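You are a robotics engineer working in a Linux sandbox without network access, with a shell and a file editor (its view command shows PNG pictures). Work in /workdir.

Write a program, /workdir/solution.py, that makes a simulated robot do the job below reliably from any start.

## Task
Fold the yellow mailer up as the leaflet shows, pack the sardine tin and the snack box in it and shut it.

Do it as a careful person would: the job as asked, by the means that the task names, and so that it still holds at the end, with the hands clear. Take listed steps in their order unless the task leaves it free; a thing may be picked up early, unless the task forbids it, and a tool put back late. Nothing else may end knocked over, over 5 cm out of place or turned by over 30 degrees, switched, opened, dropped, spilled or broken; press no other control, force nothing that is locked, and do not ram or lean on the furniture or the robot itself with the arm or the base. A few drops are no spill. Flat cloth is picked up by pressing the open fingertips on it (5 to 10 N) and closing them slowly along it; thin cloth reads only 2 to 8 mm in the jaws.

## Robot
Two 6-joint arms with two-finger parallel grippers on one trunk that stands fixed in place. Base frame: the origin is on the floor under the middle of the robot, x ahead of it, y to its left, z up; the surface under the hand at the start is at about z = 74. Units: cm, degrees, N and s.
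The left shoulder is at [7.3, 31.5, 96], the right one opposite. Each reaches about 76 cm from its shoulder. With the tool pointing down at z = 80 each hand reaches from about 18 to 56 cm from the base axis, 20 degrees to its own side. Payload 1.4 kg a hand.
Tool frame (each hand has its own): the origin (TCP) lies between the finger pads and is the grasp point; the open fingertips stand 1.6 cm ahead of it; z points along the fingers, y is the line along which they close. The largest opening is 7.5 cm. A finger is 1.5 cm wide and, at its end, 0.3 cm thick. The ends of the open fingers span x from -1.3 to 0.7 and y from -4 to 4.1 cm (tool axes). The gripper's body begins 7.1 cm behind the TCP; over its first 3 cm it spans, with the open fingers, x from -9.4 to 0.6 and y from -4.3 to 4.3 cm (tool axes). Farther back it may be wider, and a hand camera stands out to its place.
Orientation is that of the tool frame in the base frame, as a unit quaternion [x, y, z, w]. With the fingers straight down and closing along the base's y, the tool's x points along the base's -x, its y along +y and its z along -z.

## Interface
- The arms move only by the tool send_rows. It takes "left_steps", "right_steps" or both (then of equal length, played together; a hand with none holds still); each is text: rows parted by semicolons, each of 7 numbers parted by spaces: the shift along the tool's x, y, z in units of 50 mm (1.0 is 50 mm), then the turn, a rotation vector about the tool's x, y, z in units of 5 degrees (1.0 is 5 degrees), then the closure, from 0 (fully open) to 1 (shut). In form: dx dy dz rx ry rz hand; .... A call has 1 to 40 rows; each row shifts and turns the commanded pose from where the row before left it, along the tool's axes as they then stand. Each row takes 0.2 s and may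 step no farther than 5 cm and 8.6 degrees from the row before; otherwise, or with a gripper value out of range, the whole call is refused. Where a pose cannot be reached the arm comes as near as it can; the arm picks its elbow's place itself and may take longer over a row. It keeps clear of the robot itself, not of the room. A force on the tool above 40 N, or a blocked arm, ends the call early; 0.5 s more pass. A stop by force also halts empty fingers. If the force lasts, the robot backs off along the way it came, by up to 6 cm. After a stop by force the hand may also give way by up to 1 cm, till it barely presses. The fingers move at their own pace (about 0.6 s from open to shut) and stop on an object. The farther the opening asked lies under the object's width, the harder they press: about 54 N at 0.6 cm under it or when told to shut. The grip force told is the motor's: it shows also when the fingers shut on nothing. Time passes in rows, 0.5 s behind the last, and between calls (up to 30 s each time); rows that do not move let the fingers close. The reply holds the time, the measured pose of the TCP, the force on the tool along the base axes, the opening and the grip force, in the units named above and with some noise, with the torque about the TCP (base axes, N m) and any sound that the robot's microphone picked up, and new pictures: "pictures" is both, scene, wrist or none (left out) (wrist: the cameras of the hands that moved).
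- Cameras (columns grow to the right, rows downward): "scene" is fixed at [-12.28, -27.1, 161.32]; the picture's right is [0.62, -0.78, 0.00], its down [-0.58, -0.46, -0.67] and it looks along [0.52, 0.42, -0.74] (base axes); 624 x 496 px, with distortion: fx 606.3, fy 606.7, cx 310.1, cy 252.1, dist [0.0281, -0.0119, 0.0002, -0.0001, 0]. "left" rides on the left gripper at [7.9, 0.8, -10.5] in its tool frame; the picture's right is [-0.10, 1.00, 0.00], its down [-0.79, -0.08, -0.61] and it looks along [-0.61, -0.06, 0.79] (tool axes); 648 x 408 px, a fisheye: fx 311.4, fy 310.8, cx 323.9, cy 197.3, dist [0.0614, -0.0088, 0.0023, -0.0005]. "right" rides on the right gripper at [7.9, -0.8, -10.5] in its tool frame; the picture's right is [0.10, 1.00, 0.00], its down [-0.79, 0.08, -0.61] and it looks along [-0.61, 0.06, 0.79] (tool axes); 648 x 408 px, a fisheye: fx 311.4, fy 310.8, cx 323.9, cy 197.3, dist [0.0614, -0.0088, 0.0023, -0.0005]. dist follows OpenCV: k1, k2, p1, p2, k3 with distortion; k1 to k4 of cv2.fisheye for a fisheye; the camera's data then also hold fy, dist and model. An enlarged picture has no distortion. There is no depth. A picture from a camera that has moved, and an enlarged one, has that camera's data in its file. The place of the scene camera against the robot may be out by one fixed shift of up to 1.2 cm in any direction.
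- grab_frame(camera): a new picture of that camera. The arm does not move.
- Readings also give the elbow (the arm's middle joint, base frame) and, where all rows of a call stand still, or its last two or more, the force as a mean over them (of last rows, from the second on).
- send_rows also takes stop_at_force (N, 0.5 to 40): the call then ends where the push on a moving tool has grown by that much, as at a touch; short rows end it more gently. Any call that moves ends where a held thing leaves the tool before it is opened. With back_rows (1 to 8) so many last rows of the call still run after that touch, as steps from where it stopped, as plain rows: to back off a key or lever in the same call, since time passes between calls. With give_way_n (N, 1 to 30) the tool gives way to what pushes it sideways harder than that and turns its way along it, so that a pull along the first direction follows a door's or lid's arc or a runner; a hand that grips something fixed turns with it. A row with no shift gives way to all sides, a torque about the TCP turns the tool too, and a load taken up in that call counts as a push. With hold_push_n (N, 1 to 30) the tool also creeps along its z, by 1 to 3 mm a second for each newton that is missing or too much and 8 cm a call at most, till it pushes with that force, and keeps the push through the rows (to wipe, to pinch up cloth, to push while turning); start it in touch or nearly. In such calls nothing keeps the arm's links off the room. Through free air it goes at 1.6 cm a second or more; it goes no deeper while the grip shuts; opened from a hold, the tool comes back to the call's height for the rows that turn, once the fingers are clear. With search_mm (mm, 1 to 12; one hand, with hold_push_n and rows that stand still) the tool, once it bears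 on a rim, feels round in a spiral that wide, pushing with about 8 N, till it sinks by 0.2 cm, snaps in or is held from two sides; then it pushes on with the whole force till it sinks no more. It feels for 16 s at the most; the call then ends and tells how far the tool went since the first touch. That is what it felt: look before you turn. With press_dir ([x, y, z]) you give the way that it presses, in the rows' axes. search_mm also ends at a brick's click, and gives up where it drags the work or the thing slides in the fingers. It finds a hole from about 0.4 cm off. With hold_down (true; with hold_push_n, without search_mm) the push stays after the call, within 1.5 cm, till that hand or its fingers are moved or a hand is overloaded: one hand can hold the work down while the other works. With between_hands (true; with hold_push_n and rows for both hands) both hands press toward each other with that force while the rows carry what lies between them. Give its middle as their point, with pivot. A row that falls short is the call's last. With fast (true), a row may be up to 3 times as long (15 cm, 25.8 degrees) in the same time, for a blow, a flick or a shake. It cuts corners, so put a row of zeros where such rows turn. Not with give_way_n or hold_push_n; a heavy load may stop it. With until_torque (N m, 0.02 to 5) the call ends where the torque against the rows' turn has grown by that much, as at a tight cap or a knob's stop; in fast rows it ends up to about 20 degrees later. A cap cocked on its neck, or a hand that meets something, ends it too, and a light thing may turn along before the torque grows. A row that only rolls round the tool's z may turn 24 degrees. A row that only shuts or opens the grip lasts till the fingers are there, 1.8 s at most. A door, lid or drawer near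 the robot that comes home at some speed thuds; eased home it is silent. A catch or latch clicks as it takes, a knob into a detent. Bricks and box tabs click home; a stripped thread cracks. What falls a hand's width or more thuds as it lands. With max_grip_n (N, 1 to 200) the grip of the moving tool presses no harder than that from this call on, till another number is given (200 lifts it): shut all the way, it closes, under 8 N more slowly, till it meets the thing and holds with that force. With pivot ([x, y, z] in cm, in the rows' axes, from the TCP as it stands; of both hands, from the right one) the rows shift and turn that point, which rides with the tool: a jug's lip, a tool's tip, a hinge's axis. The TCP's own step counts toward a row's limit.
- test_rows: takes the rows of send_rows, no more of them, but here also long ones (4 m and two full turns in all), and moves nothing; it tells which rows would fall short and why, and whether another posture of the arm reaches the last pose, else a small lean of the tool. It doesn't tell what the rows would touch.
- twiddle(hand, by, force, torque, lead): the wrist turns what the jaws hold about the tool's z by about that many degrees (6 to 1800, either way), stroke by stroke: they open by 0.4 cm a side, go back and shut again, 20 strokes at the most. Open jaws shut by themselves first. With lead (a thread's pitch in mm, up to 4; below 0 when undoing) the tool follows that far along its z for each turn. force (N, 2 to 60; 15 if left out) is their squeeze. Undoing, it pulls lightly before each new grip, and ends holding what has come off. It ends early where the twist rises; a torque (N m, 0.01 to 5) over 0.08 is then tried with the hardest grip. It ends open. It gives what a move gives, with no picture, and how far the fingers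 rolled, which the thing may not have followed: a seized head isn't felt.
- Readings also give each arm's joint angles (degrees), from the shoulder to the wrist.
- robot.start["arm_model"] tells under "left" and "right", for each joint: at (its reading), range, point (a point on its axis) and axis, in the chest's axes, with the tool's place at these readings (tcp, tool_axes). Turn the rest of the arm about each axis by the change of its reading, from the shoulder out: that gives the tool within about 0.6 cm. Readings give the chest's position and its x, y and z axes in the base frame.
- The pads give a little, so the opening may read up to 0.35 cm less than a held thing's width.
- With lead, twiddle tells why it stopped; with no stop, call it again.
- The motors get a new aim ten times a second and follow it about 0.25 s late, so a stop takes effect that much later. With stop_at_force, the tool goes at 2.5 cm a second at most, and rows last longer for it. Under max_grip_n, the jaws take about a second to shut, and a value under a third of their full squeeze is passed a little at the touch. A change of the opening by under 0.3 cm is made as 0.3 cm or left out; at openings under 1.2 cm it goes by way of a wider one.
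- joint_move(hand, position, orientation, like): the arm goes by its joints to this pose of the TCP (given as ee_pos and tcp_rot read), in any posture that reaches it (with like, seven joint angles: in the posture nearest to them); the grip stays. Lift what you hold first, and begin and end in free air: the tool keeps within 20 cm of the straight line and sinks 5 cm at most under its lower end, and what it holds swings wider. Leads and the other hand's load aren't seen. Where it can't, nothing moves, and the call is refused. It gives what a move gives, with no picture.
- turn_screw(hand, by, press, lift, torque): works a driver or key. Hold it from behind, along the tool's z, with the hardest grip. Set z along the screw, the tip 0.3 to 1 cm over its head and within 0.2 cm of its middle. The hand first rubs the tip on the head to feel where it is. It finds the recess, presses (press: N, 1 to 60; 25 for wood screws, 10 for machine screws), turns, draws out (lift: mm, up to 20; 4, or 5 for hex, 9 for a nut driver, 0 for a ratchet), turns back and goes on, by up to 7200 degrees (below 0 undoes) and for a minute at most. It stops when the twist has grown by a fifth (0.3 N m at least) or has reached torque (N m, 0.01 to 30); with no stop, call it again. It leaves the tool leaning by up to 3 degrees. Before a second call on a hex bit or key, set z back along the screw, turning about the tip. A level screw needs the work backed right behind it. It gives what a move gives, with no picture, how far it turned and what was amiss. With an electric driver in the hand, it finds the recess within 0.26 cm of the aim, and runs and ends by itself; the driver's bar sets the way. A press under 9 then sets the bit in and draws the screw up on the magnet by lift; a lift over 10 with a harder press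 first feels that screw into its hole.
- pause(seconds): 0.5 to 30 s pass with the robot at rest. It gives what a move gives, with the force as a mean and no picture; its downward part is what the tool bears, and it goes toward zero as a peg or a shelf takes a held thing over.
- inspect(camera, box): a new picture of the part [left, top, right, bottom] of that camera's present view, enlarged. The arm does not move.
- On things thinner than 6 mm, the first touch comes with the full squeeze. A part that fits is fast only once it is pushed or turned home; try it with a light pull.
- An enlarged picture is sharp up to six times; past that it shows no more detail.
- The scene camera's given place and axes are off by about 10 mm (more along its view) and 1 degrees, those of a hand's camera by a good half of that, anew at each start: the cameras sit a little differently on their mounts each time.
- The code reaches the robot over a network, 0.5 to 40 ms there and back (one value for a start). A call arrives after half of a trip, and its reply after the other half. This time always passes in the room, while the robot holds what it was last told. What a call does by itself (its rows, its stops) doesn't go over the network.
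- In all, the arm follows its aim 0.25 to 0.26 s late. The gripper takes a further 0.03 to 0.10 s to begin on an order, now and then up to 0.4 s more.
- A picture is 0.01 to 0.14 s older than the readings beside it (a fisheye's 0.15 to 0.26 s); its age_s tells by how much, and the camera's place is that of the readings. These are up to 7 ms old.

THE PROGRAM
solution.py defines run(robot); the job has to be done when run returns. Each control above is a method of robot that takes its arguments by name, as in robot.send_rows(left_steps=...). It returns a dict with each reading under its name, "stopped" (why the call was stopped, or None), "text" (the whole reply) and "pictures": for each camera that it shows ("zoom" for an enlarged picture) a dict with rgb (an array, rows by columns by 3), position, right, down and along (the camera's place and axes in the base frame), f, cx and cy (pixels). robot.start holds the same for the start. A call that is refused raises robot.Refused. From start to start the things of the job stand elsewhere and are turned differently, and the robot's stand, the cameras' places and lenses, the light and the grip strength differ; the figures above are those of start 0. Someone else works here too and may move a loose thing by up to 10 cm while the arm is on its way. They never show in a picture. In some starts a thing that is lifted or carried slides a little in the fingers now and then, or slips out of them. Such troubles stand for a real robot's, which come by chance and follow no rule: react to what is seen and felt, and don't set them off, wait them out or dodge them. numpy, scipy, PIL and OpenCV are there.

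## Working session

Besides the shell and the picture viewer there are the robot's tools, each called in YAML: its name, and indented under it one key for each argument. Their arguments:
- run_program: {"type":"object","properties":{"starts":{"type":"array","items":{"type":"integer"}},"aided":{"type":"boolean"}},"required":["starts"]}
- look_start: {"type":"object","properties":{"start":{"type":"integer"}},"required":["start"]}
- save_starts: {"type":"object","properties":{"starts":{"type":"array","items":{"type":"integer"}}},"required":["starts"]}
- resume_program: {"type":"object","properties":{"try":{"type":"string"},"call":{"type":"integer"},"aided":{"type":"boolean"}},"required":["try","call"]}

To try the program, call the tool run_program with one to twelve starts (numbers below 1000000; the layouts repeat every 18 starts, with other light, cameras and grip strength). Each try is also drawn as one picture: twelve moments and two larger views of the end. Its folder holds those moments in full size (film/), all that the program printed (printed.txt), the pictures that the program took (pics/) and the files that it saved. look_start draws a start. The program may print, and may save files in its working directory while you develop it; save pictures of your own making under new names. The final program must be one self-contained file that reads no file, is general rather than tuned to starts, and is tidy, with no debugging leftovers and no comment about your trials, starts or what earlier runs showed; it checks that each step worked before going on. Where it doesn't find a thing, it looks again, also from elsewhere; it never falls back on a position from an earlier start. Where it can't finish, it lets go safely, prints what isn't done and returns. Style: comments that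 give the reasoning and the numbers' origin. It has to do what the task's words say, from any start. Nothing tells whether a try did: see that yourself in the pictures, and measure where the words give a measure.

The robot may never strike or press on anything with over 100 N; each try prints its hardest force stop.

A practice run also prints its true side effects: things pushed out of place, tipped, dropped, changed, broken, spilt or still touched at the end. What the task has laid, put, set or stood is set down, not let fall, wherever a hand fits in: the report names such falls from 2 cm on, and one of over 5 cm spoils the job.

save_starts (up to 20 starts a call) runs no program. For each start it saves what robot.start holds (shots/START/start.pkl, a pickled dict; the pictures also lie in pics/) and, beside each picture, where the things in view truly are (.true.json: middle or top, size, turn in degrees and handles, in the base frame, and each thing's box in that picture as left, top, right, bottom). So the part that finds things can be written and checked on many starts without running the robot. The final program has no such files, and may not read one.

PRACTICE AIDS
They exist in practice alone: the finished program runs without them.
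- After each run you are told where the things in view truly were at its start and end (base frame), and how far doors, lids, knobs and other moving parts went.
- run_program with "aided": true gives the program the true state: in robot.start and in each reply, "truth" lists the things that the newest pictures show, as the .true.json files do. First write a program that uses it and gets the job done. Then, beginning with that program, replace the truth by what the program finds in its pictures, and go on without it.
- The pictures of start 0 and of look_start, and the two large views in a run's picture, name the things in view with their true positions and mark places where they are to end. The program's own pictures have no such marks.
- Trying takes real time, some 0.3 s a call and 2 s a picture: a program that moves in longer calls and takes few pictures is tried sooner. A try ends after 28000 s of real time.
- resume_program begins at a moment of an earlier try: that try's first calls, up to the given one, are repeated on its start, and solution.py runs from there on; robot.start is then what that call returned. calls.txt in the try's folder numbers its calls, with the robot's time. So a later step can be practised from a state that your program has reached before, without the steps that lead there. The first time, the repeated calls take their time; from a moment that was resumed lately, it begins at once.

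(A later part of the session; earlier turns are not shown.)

```bash
cd /workdir && cat src/p1_base.py
```

```text
"""Folds a mailer up from its flat blank, packs a sardine tin and a snack box in it, and shuts it.

The order is the leaflet's: front and back wall up, ears in, side walls rolled over till their tabs
click; then the goods, the lid's wings, the tuck flap and the lid. Card springs back, so each crease is
bent beyond its angle, and then checked by fitting a model of the mailer to a picture. The arms are
soft and their readings some degrees off, so they are first calibrated on the blank's outline, and each
command leads its aim by what the load will bend.
"""
import re
from collections import namedtuple
from contextlib import suppress
from itertools import product

import cv2
import numpy as np
from scipy.ndimage import map_coordinates
from scipy.optimize import least_squares
from scipy.spatial.transform import Rotation

TABLE = 74.0


class Trouble(Exception):
    """A step did not turn out as it should."""


# ---------------------------------------------------------------- poses (cm, degrees)

def sind(a):
    return np.sin(np.radians(a))


def cosd(a):
    return np.cos(np.radians(a))


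def rot(x=0.0, y=0.0, z=0.0):
    return cv2.Rodrigues(np.radians([x, y, z]))[0]


def rotvec(R):
    return Rotation.from_matrix(R[:3, :3]).as_rotvec(degrees=True)


def pose(p=(0, 0, 0), R=np.eye(3)):
    T = np.eye(4)
    T[:3, :3], T[:3, 3] = R, p
    return T


def inv(T):
    return pose(-T[:3, :3].T @ T[:3, 3], T[:3, :3].T)


def apply(T, points):
    return np.asarray(points, float) @ T[:3, :3].T + T[:3, 3]


def twist(x):
    return pose(x[:3], rot(*x[3:]))


def flat(x, y, heading, z=TABLE):
    return pose([x, y, z], rot(z=heading))


def heading(T):
    return np.degrees(np.arctan2(T[1, 0], T[0, 0]))


def about(point, R):
    """The turn R about an axis through the point."""
    return pose(point, R) @ pose(-np.asarray(point, float))


def length(v):
    return np.linalg.norm(v, axis=-1)


# ---------------------------------------------------------------- the arms

TIP = np.array([0.1, 0, 1.6])           # middle of the fingers' ends, in the tool frame
DOWN = np.diag([-1.0, 1, -1])           # fingers straight down, closing along y
MIRROR = np.diag([1.0, -1, 1, 1])

# Links as robot.start["arm_model"] shows them: yaw, shoulder, elbow, wrist pitch, wrist side, roll.
UPPER_ARM, FOREARM, WRIST, ELBOW_KINK = 26.4, 25.22, 7.4, 13.76
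HAND = np.array([4.44, 0, 16.64])
# A joint's motor yields to a load (80 N m/rad in the arm, 10 in the wrist), in degrees per N m.
GIVE = np.degrees(1 / np.array([80, 80, 80, 10, 10, 10.0]))
# What the readings don't show, as expected value and spread: six joint offsets, the camera's
# seat, the arm's seat on the chest, and each joint's flex behind its motor in degrees per N m.
FIT_MEAN = np.r_[np.zeros(16), -1.4, 0, 0, 0.09, 0.08, 0.83, 1.5, 0.7]
FIT_SPREAD = np.r_[[1.5] * 6, [0.5] * 3, [0.9] * 3, [0.5] * 3, [0.7] * 3, 1e-3, 0.03, 0.04, 0.15, 0.3, 0.3]
# The joints' friction: so many degrees a joint stops short of its command.
FRICTION = np.array([0.12, 0.23, 0.22, 0.14, 0.15, 0.13])
MOST_TRIM = np.array([2.5, 2.5, 2.5, 7, 7, 5])          # degrees; about 8 N at the fingertips


def chain(sign, q):
    """Tool pose, and each joint's point and axis, at the joint angles q."""
    T, points, axes = pose([6, 30 * sign, 96]), [], []
    for offset, k, angle in (((0, 0, 0), 2, q[0]), ((2, 0, 0), 1, q[1]), ((0, 0, UPPER_ARM), 1, q[2] - ELBOW_KINK),
                             ((0, 0, FOREARM), 1, q[3] + ELBOW_KINK), ((0, 0, WRIST), 0, -q[4]), ((0, 0, 0), 2, q[5])):
        link, i, j = pose(offset), (k + 1) % 3, (k + 2) % 3
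        link[i, i] = link[j, j] = cosd(angle)
        link[j, i] = sind(angle)
        link[i, j] = -link[j, i]
        T = T @ link
        points.append(T[:3, 3])
        axes.append(T[:3, k] * (-1 if k == 0 else 1))
    return T @ pose(HAND), np.array(points), np.array(axes)


def joints(sign, T):
    """Joint angles (elbow up) for a tool pose, and the degrees left to the nearest limit."""
    x, z = T[:3, 0], T[:3, 2]
    wrist = apply(T, -HAND) - [6, 30 * sign, 96]
    yaw = np.arctan2(wrist[1], wrist[0])
    ahead, aside = np.array([np.cos(yaw), np.sin(yaw), 0]), np.array([-np.sin(yaw), np.cos(yaw), 0])
    pitch = np.arctan2(z @ ahead, z[2]) % (2 * np.pi)
    r, h = wrist @ ahead - 2 - WRIST * np.sin(pitch), wrist[2] - WRIST * np.cos(pitch)
    span = np.hypot(r, h)
    elbow = np.arccos(np.clip((span ** 2 - UPPER_ARM ** 2 - FOREARM ** 2) / (2 * UPPER_ARM * FOREARM), -1, 1))
    shoulder = np.arctan2(r, h) - np.arctan2(FOREARM * np.sin(elbow), UPPER_ARM + FOREARM * np.cos(elbow))
    x0 = ahead * np.cos(pitch) - [0, 0, np.sin(pitch)]
    q = np.degrees([yaw, shoulder, elbow, pitch - shoulder - elbow, np.arcsin(np.clip(z @ aside, -1, 1)),
                    np.arctan2(x @ np.cross(z, x0), x @ x0)]) + [0, 0, ELBOW_KINK, -ELBOW_KINK, 0, 0]
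    return q, min(88 - abs(q[3]), 88 - abs(q[4]), 118 - abs(q[5]), 175 - q[2], 118 - q[1], 88 + q[1],
                  (UPPER_ARM + FOREARM - span) * 10)


def weight_torques(T, points, axes):
    """The arm's own weight at each joint (N m), less its usual value, which the offsets take up."""
    centres = np.r_[(points[1:4] + points[2:5]) / 2, [apply(T, [-4, 0, -11])]]
    carried = np.array([1.2, 0.9, 0.45, 0.8]) * (np.array([1, 2, 3, 5]) >= np.arange(6)[:, None])   # kg
    lever = carried @ centres - carried.sum(1)[:, None] * points
    return 0.098 * (lever[:, 0] * axes[:, 1] - lever[:, 1] * axes[:, 0]) - [0, 11, 6, 0, 0, 0]


class Way:
    """A pose of the tool, with the jaws' gap and the force that the tool is to exert at its point pt."""

    def __init__(self, T, gap=None, force=(0, 0, 0), pt=TIP, torque=(0, 0, 0)):
        self.T, self.gap = T, gap
        self.force, self.pt, self.torque = (np.array(v, float) for v in (force, pt, torque))

    @property
    def point(self):
        return apply(self.T, self.pt)

    def but(self, **changes):
        return Way(**{**vars(self), **changes})

    def moved(self, frame):
        return Way(frame @ self.T, self.gap, frame[:3, :3] @ self.force, self.pt, frame[:3, :3] @ self.torque)

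    def mirrored(self):
        m = np.array([1, -1, 1])
        return Way(MIRROR @ self.T @ MIRROR, self.gap, m * self.force, m * self.pt, -m * self.torque)

    def toward(self, goal, t):
        """Part way to the goal: its point goes straight while the tool turns evenly."""
        R = self.T[:3, :3] @ rot(*t * rotvec(inv(self.T) @ goal.T))
        mix = [a + t * (b - a) for a, b in ((apply(self.T, goal.pt), goal.point), (self.force, goal.force),
                                            (self.torque, goal.torque), (self.gap, goal.gap), (self.pt, goal.pt))]
        return Way(pose(mix[0] - R @ goal.pt, R), mix[3], mix[1], mix[4], mix[2])


def way(point, R, gap=None, force=(0, 0, 0), pt=TIP):
    """The tool turned by R with its point pt at the given point."""
    return Way(pose(np.asarray(point, float) - R @ np.asarray(pt, float), R), gap, force, pt)


class Arm:
    """What is known of one arm. Poses are true ones, except 'read' and 'command'."""

    def __init__(self, name, reply):
        self.name, self.sign = name, 1 if name == "left" else -1
        self.fit = FIT_MEAN.copy()
        self.update(reply)
        self.mount = inv(self.read) @ camera_pose(reply["pictures"][name])
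        self.rest_here(self.opening, sure=True)

    def update(self, reply):
        self.read = pose(reply[self.name + "_ee_pos"], Rotation.from_quat(reply[self.name + "_tcp_rot"]).as_matrix())
        self.opening = reply[self.name + "_opening"]
        self.q = joints(self.sign, self.read)[0]

    def rest_here(self, gap, sure=False):
        self.command, self.sure, self.lead, self.trim = self.read, sure, np.zeros(6), np.zeros(6)
        self.aim = Way(self.true(), gap)
        self.aim_q = self.q

    def refit(self, fit):
        self.fit = fit
        self.aim = self.aim.but(T=self.model(self.aim_q, weight_torques(*chain(self.sign, self.aim_q)), fit))

    def seat(self, fit):
        root = np.array([6, 30 * self.sign, 92])
        return pose(root) @ twist(fit[12:18]) @ pose(-root)

    def model(self, q, torques, fit):
        return self.seat(fit) @ chain(self.sign, q + fit[:6] + fit[18:] * torques)[0]

    def true(self):
        """Where the tool is. The wrist's lag behind its command tells the load that bends it further."""
        lag = joints(self.sign, self.command)[0] - self.q - FRICTION * self.lead
        load = lag / GIVE * [0, 0, 0, 1, 1, 1]
        return self.model(self.q, weight_torques(*chain(self.sign, self.q)) - load, self.fit)

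    def camera(self):
        return self.true() @ self.mount @ twist(self.fit[6:12])

    def margin(self, w):
        return joints(self.sign, inv(self.seat(self.fit)) @ w.T)[1]

    def correct(self, gain):
        """Trims the command by a share of what the tool lacks to its aim, and tells that in cm."""
        now, seat = self.true(), inv(self.seat(self.fit))
        lack = joints(self.sign, seat @ self.aim.T)[0] - joints(self.sign, seat @ now)[0]
        self.trim = np.clip(self.trim + gain * lack, -MOST_TRIM, MOST_TRIM)
        return max(length(apply(now, self.aim.pt) - self.aim.point), 0.15 * length(rotvec(inv(now) @ self.aim.T)))

    def readings_for(self, w):
        """The joints' readings when the tool is at w and exerts its force, and the load on each joint."""
        q = joints(self.sign, inv(self.seat(self.fit)) @ w.T)[0]
        T, points, axes = chain(self.sign, q)
        load = (axes * (np.cross(apply(T, w.pt) - points, w.force) / 100 + w.torque)).sum(1)
        return q - self.fit[:6] - self.fit[18:] * (weight_torques(T, points, axes) - load), load

    def rows_to(self, w):
        """Rows that take the tool to w. The command leads by the load's give and by the friction."""
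        q, load = self.readings_for(w)
        self.lead = np.clip(self.lead + (q - self.aim_q) / 0.3, -1, 1)
        goal = chain(self.sign, q + GIVE * load + FRICTION * self.lead + self.trim)[0]
        if joints(self.sign, goal)[1] < min(0.5, joints(self.sign, self.command)[1] - 0.3):
            raise Trouble(f"the {self.name} arm can't reach there")
        step = inv(self.command) @ goal
        self.command, self.aim, self.aim_q = goal, w, q
        return step


class Rig:
    """Both arms, moved together along lists of ways."""

    def __init__(self, robot):
        self.robot, self.reply, self.clicks = robot, robot.start, 0
        self.left, self.right = self.arms = [Arm(name, robot.start) for name in ("left", "right")]

    def call(self, control, **arguments):
        try:
            reply = getattr(self.robot, control)(**arguments)
        except self.robot.Refused as refusal:
            for arm in self.arms:
                arm.rest_here(arm.aim.gap)
            raise Trouble(f"{control} was refused: {refusal}") from None
        self.clicks += reply["text"].count("click")
        if "left_ee_pos" in reply:
            self.reply = reply
            for arm in self.arms:
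                arm.update(reply)
                # After a stop, or a row that fell short, the robot takes the pose that it has for the commanded one.
                if arm.name + "_steps" in arguments and (reply["stopped"] or "out of reach" in reply["text"]):
                    arm.rest_here(arm.aim.gap)
        return reply

    def move(self, plan, step=3.0, turn=6.0, still=0, **options):
        """plan: {arm: way or ways}, played together, at most step cm and turn degrees a row."""
        plan = {arm: ways if isinstance(ways, list) else [ways] for arm, ways in plan.items()}
        before = {arm: dict(vars(arm)) for arm in plan}
        rows, ends = {arm: [] for arm in plan}, []
        try:
            for i in range(max(map(len, plan.values()))):
                self.add_leg({arm: ways[min(i, len(ways) - 1)] for arm, ways in plan.items()}, step, turn, rows)
                ends.append(max(map(len, rows.values())))
        except Trouble:
            for arm in plan:
                vars(arm).update(before[arm])
            raise
        for arm in plan:
            rows[arm] += [self.row(np.eye(4), arm.aim.gap)] * still
        for first in range(0, len(rows[arm]), 40):
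            reply = self.call("send_rows", **{arm.name + "_steps": ";".join(text[first:first + 40])
                                              for arm, text in rows.items()}, **options)
            slip = re.search(r"row (\d+) \((\w+) hand\).*left the tool", reply["stopped"] or "")
            if slip and getattr(self, slip[2]).aim.gap > 0:         # half-open jaws only guide the card: the stroke goes on
                arm, leg = getattr(self, slip[2]), np.searchsorted(ends, first + int(slip[1]))
                arm.aim = arm.aim.but(gap=arm.opening)
                return self.move({arm: ways[min(leg, len(ways) - 1):] for arm, ways in plan.items()}, step, turn, still, **options)
            if reply["stopped"] or "out of reach" in reply["text"]:
                raise Trouble(reply["stopped"] or "an arm could not go on")

    def fly(self, arm, ways):
        """Fast, through free air: straight, or by the joints where a straight line would leave their ranges."""
        path, seat, shares = [arm.aim.but(force=[0, 0, 0], torque=[0, 0, 0])], arm.seat(arm.fit), np.arange(1, 8) / 8
        for w in ways if isinstance(ways, list) else [ways]:
            last, w = path[-1], w.but(gap=path[-1].gap if w.gap is None else w.gap)
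            if min(arm.margin(last.toward(w, t)) for t in shares) < min(4, arm.margin(last), arm.margin(w)):
                a, b = (joints(arm.sign, inv(seat) @ v.T)[0] for v in (last, w))
                path += [Way(seat @ chain(arm.sign, a + t * (b - a))[0], w.gap) for t in shares]
            path.append(w)
        arm.trim = np.zeros(6)
        self.move({arm: path[1:]}, step=4, turn=8)
        # Rows are steps, so an error in the command, as after a stop, would stay. A move by the joints names the pose
        # itself. In free air the tool otherwise trails its command by less than 1 cm and 2 degrees.
        lag = inv(arm.command) @ arm.read
        if not arm.sure or length(lag[:3, 3]) > 1.2 or length(rotvec(lag)) > 2.5:
            self.call("joint_move", hand=arm.name, position=arm.command[:3, 3].tolist(), like=list(self.reply[arm.name + "_joint angles"]),
                      orientation=Rotation.from_matrix(arm.command[:3, :3]).as_quat().tolist())
            arm.sure = True

    def settle(self, plan, tries=3, within=0.15, gain=0.7, **options):
        """As move, and then makes up for what friction and loads keep the tools short of their aims."""
        for _ in range(tries):
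            self.move(plan, **options)
            plan = {arm: arm.aim for arm in plan}
            if max([arm.correct(gain) for arm in plan]) < within:
                break

    def jaws(self, arm, gap, force=200):
        """Opens or shuts the jaws, and waits till they stand still: under a light grip they are slow."""
        arm.aim = arm.aim.but(gap=gap)
        for _ in range(5):
            before = arm.opening
            self.call("send_rows", **{arm.name + "_steps": self.row(np.eye(4), gap)}, max_grip_n=force)
            if min(abs(arm.opening - before), abs(arm.opening - gap)) < 0.1:
                return

    def add_leg(self, goals, step, turn, rows):
        starts = {arm: arm.aim for arm in goals}
        goals = {arm: w if w.gap is not None else w.but(gap=arm.aim.gap) for arm, w in goals.items()}
        count = max(max(length(w.point - apply(starts[arm].T, w.pt)) / step,
                        length(rotvec(inv(starts[arm].T) @ w.T)) / turn) for arm, w in goals.items())
        count = max(1, int(np.ceil(count - 1e-6)))
        for k in range(1, count + 1):
            steps = {arm: arm.rows_to(starts[arm].toward(w, k / count)) for arm, w in goals.items()}
            # A change of the lead may make a row too long (5 cm, 8.6 degrees): it is split.
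            parts = 1 + int(max(max(length(D[:3, 3]) / 4.9, length(rotvec(D)) / 8.5) for D in steps.values()))
            for arm, D in steps.items():
                R = rot(*rotvec(D) / parts)
                rows[arm] += [self.row(pose(np.linalg.matrix_power(R.T, n) @ D[:3, 3] / parts, R), arm.aim.gap)
                              for n in range(parts)]

    @staticmethod
    def row(step, gap):
        return " ".join(f"{v:.6f}" for v in (*step[:3, 3] / 5, *rotvec(step) / 5, np.clip(1 - gap / 7.5, 0, 1)))
```

```bash
cd /workdir && sed -n 1,420p src/p5_job.py
```

```text
# ---------------------------------------------------------------- the job

# Views of the blank that tell most about the arms: the tool's lean away from the shoulder, its
# lean to the outside, its roll, and the distance from the TCP to the blank.
FIRST_VIEWS = [(-10, 0, 0, 17), (-10, -20, -50, 15), (-25, 30, 50, 15), (-25, 0, 100, 15)]
SECOND_VIEWS = [(-10, -20, -100, 15), (-25, 0, -100, 15), (-10, 30, -50, 15), (-30, 50, 60, 20), (-40, 30, 100, 15),
                (-10, 0, 100, 15)]
LOOKOUTS = {38: 40, 20: 40, 56: 40, 67: 29}         # y: x of a hand that looks over the bench; it sees best 7 cm farther in
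SLANT = 40, -1, 48          # lying so, the blank's front wall can be tipped up across the left arm's plane, clear of the robot
CARRY = 4.2         # cm over the bench: an item hangs up to 1 cm lower, and has to pass over the other one
# The hand's outermost points: the camera, the fingers' sloping backs, their outer sides and their ends.
HAND_CORNERS = np.array([[x, sign * y, z] for x, y, z in ((9.8, 1.5, -10.5), (9.8, 1.5, -13.5), (-9.4, 5, -5), (-9.4, 2, -5), (-4.6, 5, -2.7),
                                                          (0.7, 6.2, -5), (0, 4, 1.6)) for sign in (1, -1)])


class Job(Rig):

    def __init__(self, robot):
        super().__init__(robot)
        self.box = None                                 # the mailer's frame
        self.angles = dict.fromkeys(PANELS, 0.0)        # its creases
        self.holder = self.offset = None                # the arm that holds the front wall, and how exactly
        self.backstop = None                            # the path by which a hand went behind the mailer
        self.locked = []                                # the arms whose side walls are locked
        self.items = [Item("sardine tin", "blue", (9.9, 5.1), 5.6, 25, False), Item("snack box", "red", (11.5, 5.2), 5.2, 9, True)]
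        self.free = self.room = None                    # where the bench is bare, and how far that reaches
        self.views, self.places = [], []                # pictures of the flat blank, and where it lay for them

    # ---- moving in the mailer's frame

    def other(self, arm):
        return self.right if arm is self.left else self.left

    def placed(self, plan):
        return {arm: [(w if arm.sign > 0 else w.mirrored()).moved(self.box) for w in (ways if isinstance(ways, list) else [ways])]
                for arm, ways in plan.items()}

    def go(self, arm, ways, **options):
        return self.move(self.placed({arm: ways}), **options)

    def reach(self, arm, ways, **options):
        return self.settle(self.placed({arm: ways}), **options)

    def travel(self, arm, ways):
        self.fly(arm, self.placed({arm: ways})[arm])

    def wait(self, seconds):
        self.call("pause", seconds=seconds)

    def where(self, arm, point=TIP):
        """A point of the tool in the mailer's frame."""
        return apply(inv(self.box) @ arm.true(), point)

    def rest(self, *arms):
        """High and to its own side, out of the other arm's way."""
        for arm in arms:
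            w = way([30, 38 * arm.sign, TABLE + 20], rot(z=-30 * arm.sign) @ DOWN, 7.5)
            if length(arm.aim.point - w.point) > 0.5:
                self.fly(arm, w)

    # ---- looking

    def look(self, arm):
        self.move({arm: arm.aim}, still=2)          # the picture is a quarter of a second old
        return View(self.call("grab_frame", camera=arm.name)["pictures"][arm.name], arm)

    def look_from_scene(self):
        return View(self.call("grab_frame", camera="scene")["pictures"]["scene"])

    def viewpoint(self, arm, target, lean, aside, roll, distance):
        toward = np.degrees(np.arctan2(target[1] - 30 * arm.sign, target[0] - 6))
        R = rot(z=toward) @ rot(y=lean) @ rot(-aside * arm.sign) @ rot(z=roll * arm.sign) @ DOWN
        return way(target, R, 7.5, pt=[-4, 0, distance]).but(pt=TIP)

    def look_out(self, y):
        arm = self.left if y > 0 else self.right
        w = way([LOOKOUTS[abs(y)], abs(y), TABLE + 25], rot(z=0.55 * abs(y)) @ across(8, -10), 7.5)
        self.rest(self.other(arm))
        self.fly(arm, w if y > 0 else w.mirrored())
        return self.look(arm)

    def search(self):
        self.views, self.places = [self.look_from_scene()] + [self.look(arm) for arm in self.arms], []
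        self.views += [self.look_out(38), self.look_out(-38)]
        self.rest(self.right)
        self.views.append(self.look_from_scene())
        self.box = find_blank(self.views)
        if self.box is None:
            raise Trouble("the mailer is not to be seen")

    def survey(self, viewpoints):
        """Both cameras look at the flat blank from several sides, to learn where the hands truly are."""
        views = []
        for arm in self.arms:
            for viewpoint in viewpoints:
                targets = [self.box[:3, 3] * (1 - t) + t * np.array([38, 5 * arm.sign, TABLE]) for t in (0, 0.4, 0.8)]
                ways = [w for w in (self.viewpoint(arm, p + [2, 0, 0], *viewpoint) for p in targets) if arm.margin(w) > 6]
                if not ways:
                    continue
                self.fly(arm, ways[0])
                view = self.look(arm)
                views.append(view)
                fit = fit_outline(view, self.box, {}, [3, 3, 3, 6, 6, 6], {}, (48, 24, 12, 6, 3))
                if fit.count >= 90:
                    view.blank = inv(view.camera) @ fit.frame, len(self.places)
            if sum(bool(view.blank) for view in views if view.arm is arm) < len(viewpoints) / 2:
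                raise Trouble("the blank doesn't show well enough")
            self.rest(arm)
        self.places = calibrate(self.arms, self.views + views, self.places + [self.box])
        self.views += views
        self.box = self.places[-1]

    def measure(self, view, loose):
        """Fits the mailer's model to the picture; if that fails from how it should be, then from other places and bends."""
        def fit_from(frame, angles):
            spread = [2, 2, 0.1, 0.3, 0.3, 5]
            frame = fit_outline(view, frame, angles, spread, loose, (32, 16, 8)).frame
            return fit_outline(view, frame, scan_angles(view, frame, angles, loose), spread, loose, (16, 8, 4))

        fit, shifts = fit_from(self.box, self.angles), range(-12, 13, 3)
        around = [self.box @ flat(*change, 0) for change in product(shifts, shifts, range(-60, 61, 15))]
        for bend, enough in [({}, 0.6)] + [({name: a}, 0.5) for name in list(loose)[:1] for a in (5, 30, 55, 85)]:
            if fit.share < enough:
                angles = {**self.angles, **bend}
                likely = np.argsort(mismatches(view, around, angles))[:3]
                fit = max([fit] + [fit_from(around[i], angles) for i in likely], key=lambda f: f.count)
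        self.fit = fit  # DEV
        if fit.count < 50 or fit.share < 0.4:
            return False
        self.box, self.angles = flat(*fit.frame[:2, 3], heading(fit.frame)), fit.angles
        return True

    def locate(self, arm, *creases, y=0, spread=6):
        """Looks at the mailer (at its side, with y), and corrects its frame and the angles of these creases."""
        swing = np.interp(self.box[0, 3], [31, 39], [5, 35])
        for w in (overlook(swing, y), overlook(swing - 12, y + 3, 23)):
            self.fly(arm, (w if arm.sign > 0 else w.mirrored()).moved(pose(self.box[:3, 3])))
            view = self.look(arm)
            if self.measure(view, dict.fromkeys(creases, spread)):
                if self.holder:
                    self.note_grip()
                return view
        raise Trouble("the mailer is not where it should be")

    def require(self, crease, least):
        if self.angles[crease] < least:
            raise Trouble(f"the {crease} crease is bent by only {self.angles[crease]:.0f} degrees")

    # ---- holding and moving the mailer

    def farthest(self, turn):
        """The greatest x at which the flat blank, so turned, keeps 1.5 cm off what stands behind it."""
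        return self.room["far"] - 1.5 - (EDGE_POINT @ rot(z=turn)[0]).max()

    def drag(self, x, y, turn):
        """A fingertip of each hand presses on a side wall of the flat blank, and together they slide it."""
        def touch(frame, arm, z=CARD, press=0):
            w = way([0, 0, z], rot(z=20) @ across(25), 0, [0, 0, -press], [0.65, 0, 1.6])
            return (w if arm.sign > 0 else w.mirrored()).moved(pose(apply(frame, [3, 13.5 * arm.sign, 0])))

        for arm in self.arms:
            self.fly(arm, touch(self.box, arm, 9))
        self.settle({arm: touch(self.box, arm, 1) for arm in self.arms})
        self.move({arm: touch(self.box, arm, press=9) for arm in self.arms}, step=0.2, still=1)
        legs = 1 + int(max(abs(turn - heading(self.box)) / 8, length(self.box[:2, 3] - [x, y]) / 3))
        extra = {arm: np.zeros(3) for arm in self.arms}
        for x, y, turn in np.linspace([*self.box[:2, 3], heading(self.box)], [x, y, turn], legs + 1)[1:]:
            self.box = flat(min(x, self.farthest(turn)), y, turn)
            plan = {arm: touch(self.box, arm, press=9) for arm in self.arms}
            # Each hand pulls against the bench's friction, some 0.55 of its push, and harder when it lags.
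            for arm, w in plan.items():
                extra[arm][:2] = np.clip(extra[arm] + 0.7 * (arm.aim.point - apply(arm.true(), w.pt)), -3, 3)[:2]
                ahead = w.point - arm.aim.point
                w.force += 5 * ahead / max(0.5, length(ahead)) + extra[arm]
            self.move(plan, step=0.8)
        self.move({arm: touch(self.box, arm, press=2) for arm in self.arms}, still=1)
        self.move({arm: touch(self.box, arm, 9) for arm in self.arms})
        self.rest(*self.arms)

    def bring(self, x, y, turn, within=1.8):
        """Drags the blank till it lies there, within so many cm and four times as many degrees; the fingers may slip on it."""
        goal = min(x, self.farthest(turn)), y
        for _ in range(5):
            self.locate(self.right, "front")
            self.rest(self.right)
            if length(self.box[:2, 3] - goal) < within and abs(heading(self.box) - turn) < 4 * within:
                return
            self.drag(*goal, turn)
        raise Trouble("the blank doesn't follow the fingers")

    def implied(self):
        """The mailer's frame as the holding hand's pose implies it."""
        grip = wall_grip(self.angles["front"]) if self.holder.sign > 0 else wall_grip(self.angles["front"]).mirrored()
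        frame, crease = self.holder.true() @ inv(grip.T), [-HALF_X, grip.point[1], CARD / 2]
        turn = np.degrees(np.arctan2(-frame[0, 1], frame[1, 1]))
        return flat(*(apply(frame, crease) - rot(z=turn) @ crease)[:2], turn)

    def note_grip(self):
        self.offset = inv(self.box) @ self.implied()

    def follow(self):
        self.box = self.implied() @ inv(self.offset)

    def held(self, angle=90, motion=np.eye(4)):
        """The holding hand's way for the front wall at this angle and the mailer so moved."""
        self.angles["front"] = angle
        return wall_grip(angle).moved(motion @ (self.offset if self.holder.sign > 0 else MIRROR @ self.offset @ MIRROR))

    def take_hold(self, arm):
        gap = 3 if self.angles["front"] > 85 else 5.8
        angle = min(90, self.angles["front"] + 15)
        over = wall_grip(angle, gap).moved(about([-HALF_X, 0, 0], rot(y=angle - 90)) @ pose([0, 0, 6]) @ about([-HALF_X, 0, 0], rot(y=90 - angle)))
        self.travel(arm, [over.moved(pose([0, 3, 6])), over])
        self.reach(arm, wall_grip(angle, gap), step=2)
        self.jaws(arm, 0)
        if not 0.1 < arm.opening < 0.5:
            raise Trouble("the front wall is not between the fingers")
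        self.holder, self.angles["front"] = arm, angle
        self.note_grip()

    def let_go(self):
        arm = self.holder
        arm.trim = np.zeros(6)          # what it pushed against the wall with would drive the open fingers down
        self.go(arm, self.held(), still=1)
        self.follow()
        self.jaws(arm, 2.8)
        self.holder = None
        self.go(arm, wall_grip(90, back=12))

    def carry(self, x, y, turn, angle=90):
        lifted = self.held(angle, pose([0, 0, 0.4]))
        self.go(self.holder, lifted)
        self.box = flat(x, y, turn)
        self.go(self.holder, lifted, step=1, turn=2)
        self.reach(self.holder, self.held(angle))
        self.follow()

    def work_place(self, arm):
        """The mailer's y at which the arm has room to come in low from its side."""
        return np.clip(self.room["left"] - 42, -12, -2) if arm is self.left else np.clip(self.room["right"] + 39, 2, 8)

    def hold_for(self, arm, x, y=None, turn=None, angle=90):
        """The other hand holds the mailer where this one can work on it."""
        holder = self.holder
        # A hand that stays high above its aim stands on the wall: that has slid in the jaws.
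        if holder is arm or holder and apply(holder.true(), TIP)[2] - holder.aim.point[2] > 0.9:
            self.let_go()
            self.travel(holder, beside())
        if self.holder is None:
            self.locate(self.other(arm), *[] if self.locked else ["front"])
            self.take_hold(self.other(arm))
        self.carry(x, self.work_place(arm) if y is None else y, -2 * arm.sign if turn is None else turn, angle)

    # ---- folding

    def raise_front_wall(self):
        """A flat wall can't be got under. So the jaws span it from crease to edge and tip it up, a little more each time."""
        arm = self.left
        # Too light a grip (N) lets the edge slip off the pad; too hard a one draws the other fingertip into the crease.
        for grip in (15, 15, 15) + (12, 18) * 4:
            self.bring(*SLANT, within=4 if self.angles["front"] < 40 else 8)
            if self.angles["front"] > 52:
                return
            if min(map(arm.margin, self.placed({arm: [pinch(10, z=8), pinch(-4.5), pinch(48)]})[arm])) < 10:
                self.bring(*SLANT)
            # A flat wall's edge lies at the pad's very end and soon slips off; the jaws are not to snap shut then.
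            tip, least = (26, 5.7) if self.angles["front"] < 5 else (48, 2)
            self.travel(arm, pinch(10, z=8))
            self.reach(arm, pinch(-4.5, z=1))
            self.go(arm, pinch(-4.5, press=25), step=0.1)
            self.jaws(arm, least, grip)
            gap = arm.opening
            x = self.where(arm, pinch(0, gap=gap).pt)[0]
            self.go(arm, pinch(tip, x, gap=gap, press=25 - tip / 5).but(gap=least), turn=3)
            self.wait(4)
            self.angles["front"] = 0.55 * self.angles["front"] + (12 if tip < 40 else 24 if gap > 5.5 else 48)
            self.go(arm, [pinch(0, x, press=10), pinch(0, z=0.8)], max_grip_n=200)
            self.travel(arm, [pinch(3, z=5), pinch(10, z=9)])
            self.rest(arm)
        raise Trouble("the front wall stays down")

    def break_back_crease(self):
        """One hand pins the back wall while the other tips the floor up; laid down again, the lid stands off the bench."""
        arm = self.right
        if self.holder or self.angles["back"] > 10:
            self.hold_for(arm, min(38.5, self.farthest(-2)), -2, -2)
        else:
            self.bring(38.5, -2, -2)
            self.take_hold(self.left)
            self.reach(self.left, self.held())
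        self.locate(arm, "back")
        pin = way([9.7, 6.5, CARD], across(25), 0)
        self.travel(arm, [beside(), pin.moved(pose([0, 6, 10]))])
        self.reach(arm, pin.moved(pose([0, 0, 1])))
        self.go(arm, pin.but(force=[0, 0, -16]), step=0.15)
        # The front wall leans outward meanwhile, which keeps its hand off the other one.
        ways = [self.held(wall, rolled(floor)) for floor, wall in ((12, 78), (25, 66), (40, 56), (55, 48), (70, 44))]
        self.go(self.holder, ways, step=1.5, turn=3)
        self.wait(8)
        self.go(self.holder, ways[3:1:-1], step=1.5, turn=3)
        self.go(arm, [pin, pin.moved(pose([-1, 13, 11]))])
        self.go(self.holder, ways[1::-1], step=1.5, turn=3)
        self.reach(self.holder, self.held())
        self.follow()
        self.angles["back"] = 28
        self.locate(arm, "back")
        self.require("back", 18)

    def raise_back_wall(self):
        """The lid is pushed over to 145 degrees and kept there, so that the back wall stays nearly upright."""
        arm = self.right
        self.hold_for(arm, 41, turn=-15, angle=100)
        self.locate(arm, "back")
        start = self.angles["back"] + 2
        entry = [lid_push(start, 15, y, 2.2, 16, 0) for y in (17.5, 10.5)]
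        self.travel(arm, [beside(), entry[0].moved(pose([-3, 3, 6]))])
        self.reach(arm, entry[0])
        self.go(arm, entry[1], step=1.5)
        rows = [row for row in LID_PUSH if row[0] > start + 10]
        last = lid_push(149, 8.3, 7.5, 0, 62, 10).but(force=[-1.5, 0, -3])
        self.move(self.placed({arm: [lid_push(*row[:6]) for row in rows] + [last],
                               self.holder: [self.held(row[6]) for row in rows]}), step=1.5, turn=4)
        self.wait(20)
        rows = LID_PUSH[-2:0:-1]
        self.move(self.placed({arm: [lid_push(*row[:6]) for row in rows],
                               self.holder: [self.held(min(90, row[6])) for row in rows]}), step=2)
        self.go(arm, lid_push(75, 14.3, 20, 1, 20, 3))
        self.reach(self.holder, self.held())
        self.follow()
        self.angles["back"] = 80
        self.travel(arm, beside())
        self.locate(arm, "back")
        self.require("back", 73)

    def fold_ears(self, arm):
        self.hold_for(arm, 39)
        self.locate(arm, "back")
        self.travel(arm, [beside(), way([-8, 19, 6], slanted(42, 5, -90), 0)])
        ways = [front_ear_push(*row) for row in FRONT_EAR]
        self.reach(arm, ways[0])
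        self.go(arm, ways[1:], step=1.5, still=12)
        self.go(arm, ways[-2:3:-1] + [way([-1, 14, 5], slanted(42, 0, -90))], step=2)
        self.angles[arm.name + " front ear"] = 88
        self.follow()
        self.travel(arm, [way([-1, 20, 9], slanted(42, 0, -60)), way([9, 22, 7], slanted(30, 2, 10))])
        ways = [back_ear_push(self.angles["back"], *row) for row in BACK_EAR]
        self.reach(arm, ways[0])
        self.go(arm, ways[1:], step=1.5, still=12)
        self.go(arm, ways[-2:3:-1] + [way([0, 14, 4], slanted(30, 20, 10)), way([2, 19, 5], slanted(28, 8, 5))], step=2)
        self.angles[arm.name + " back ear"] = 88
        self.follow()
        self.travel(arm, beside())
        ears = arm.name + " front ear", arm.name + " back ear"
        self.locate(arm, "back", *ears, y=7)
        for ear in ears:
            self.require(ear, 62)

    def straighten_back_wall(self, arm):
        """An ear can't be rolled in while its wall leans by more than 8 degrees."""
        ways = [way([x, y, 3.5], slanted(24), 0) for x, y in ((9.5, 18), (9.5, 8.5), (6.5, 8.5))]
        self.travel(arm, [beside(), way([9.5, 19, 7], slanted(32), 0)])
        self.go(arm, ways[:2])
        self.go(arm, ways[2].but(force=[-3, 0, 0]), step=0.5)
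        self.wait(5)
        self.go(arm, ways[1::-1])
        self.angles["back"] = 84
        self.follow()

    def roll_side(self, arm):
        if arm in self.locked:
            return
        creases = [f"{arm.name} {name}" for name in ("outer", "inner", "top")]
        if self.angles[creases[0]] or not self.holder:          # an earlier attempt may have left it bent
            self.hold_for(arm, 39)
            self.locate(arm, "back", *creases, y=7)
        if self.angles["back"] < 86:
            self.straighten_back_wall(arm)
        else:
            self.travel(arm, beside())
        if self.angles[creases[0]] > 75:            # it stands doubled, with its tabs on the floor
            self.travel(arm, side_grip(3.2, 9).moved(pose([-2.5, 0, 0])))
        else:
            self.draw_side_over(arm, self.angles[creases[1]] + self.angles[creases[2]] > 55)
        self.angles.update(zip(creases, (48, 55, 35)))          # as it springs back unless it is locked
        self.reach(arm, side_grip(3.2, 1.2, 9.3, press=3), step=0.7, within=0.5, tries=2)
        self.lock_side(arm)
        self.locked, self.clicks = self.locked + [arm], 0
        self.angles.update({f"{arm.name} {name}": 90 for name in ("front ear", "back ear", "outer", "top", "inner")}, back=88.5)
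        self.jaws(arm, 3)
        self.go(arm, side_grip(3, 9).moved(pose([-2.5, 0, 0])))
        self.reach(self.holder, self.held())
        self.follow()
        self.travel(arm, beside())

    def draw_side_over(self, arm, bent):
        """A flat side is first lifted off the bench by heeling the mailer, so that the fingers get under it."""
        ways = [side_push(*row) for row in SIDE_PUSH]
        if bent:
            ways = [side_catch(y) for y in (22, 10.8)] + ways[6:]
            self.travel(arm, ways[0])
        else:
            self.travel(arm, way([1, 27, 6], along(58, -22), 0))
            self.holder.trim = np.zeros(6)          # what it bears down with would use up the lift
            # A side that is still flat is too stiff to give way: the mailer then heels about that side's edge.
            self.go(self.holder, self.held(90, heeled(13 if self.locked else 24)), step=1, turn=2)
            self.reach(arm, way([1, 26, 1.2], along(58, -22)))
            self.go(arm, way([1, 21.8, 1.2], along(58, -22)))
        self.angles.update({arm.name + " outer": 48, arm.name + " inner": 55, arm.name + " top": 35})
        # The front wall leans out a little: from 91 degrees on, its edge lies under the side's top.
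        self.move(self.placed({arm: ways[0], self.holder: self.held(87)}), step=1, turn=2)
        for w in ways[1:]:
            self.follow()
            self.go(arm, w, step=1.5)

    def lock_side(self, arm):
        """The jaws fold the wall double and guide its tabs to their slots; the palm presses them in."""
        def press(gap, *forces):
            for force in forces:
```

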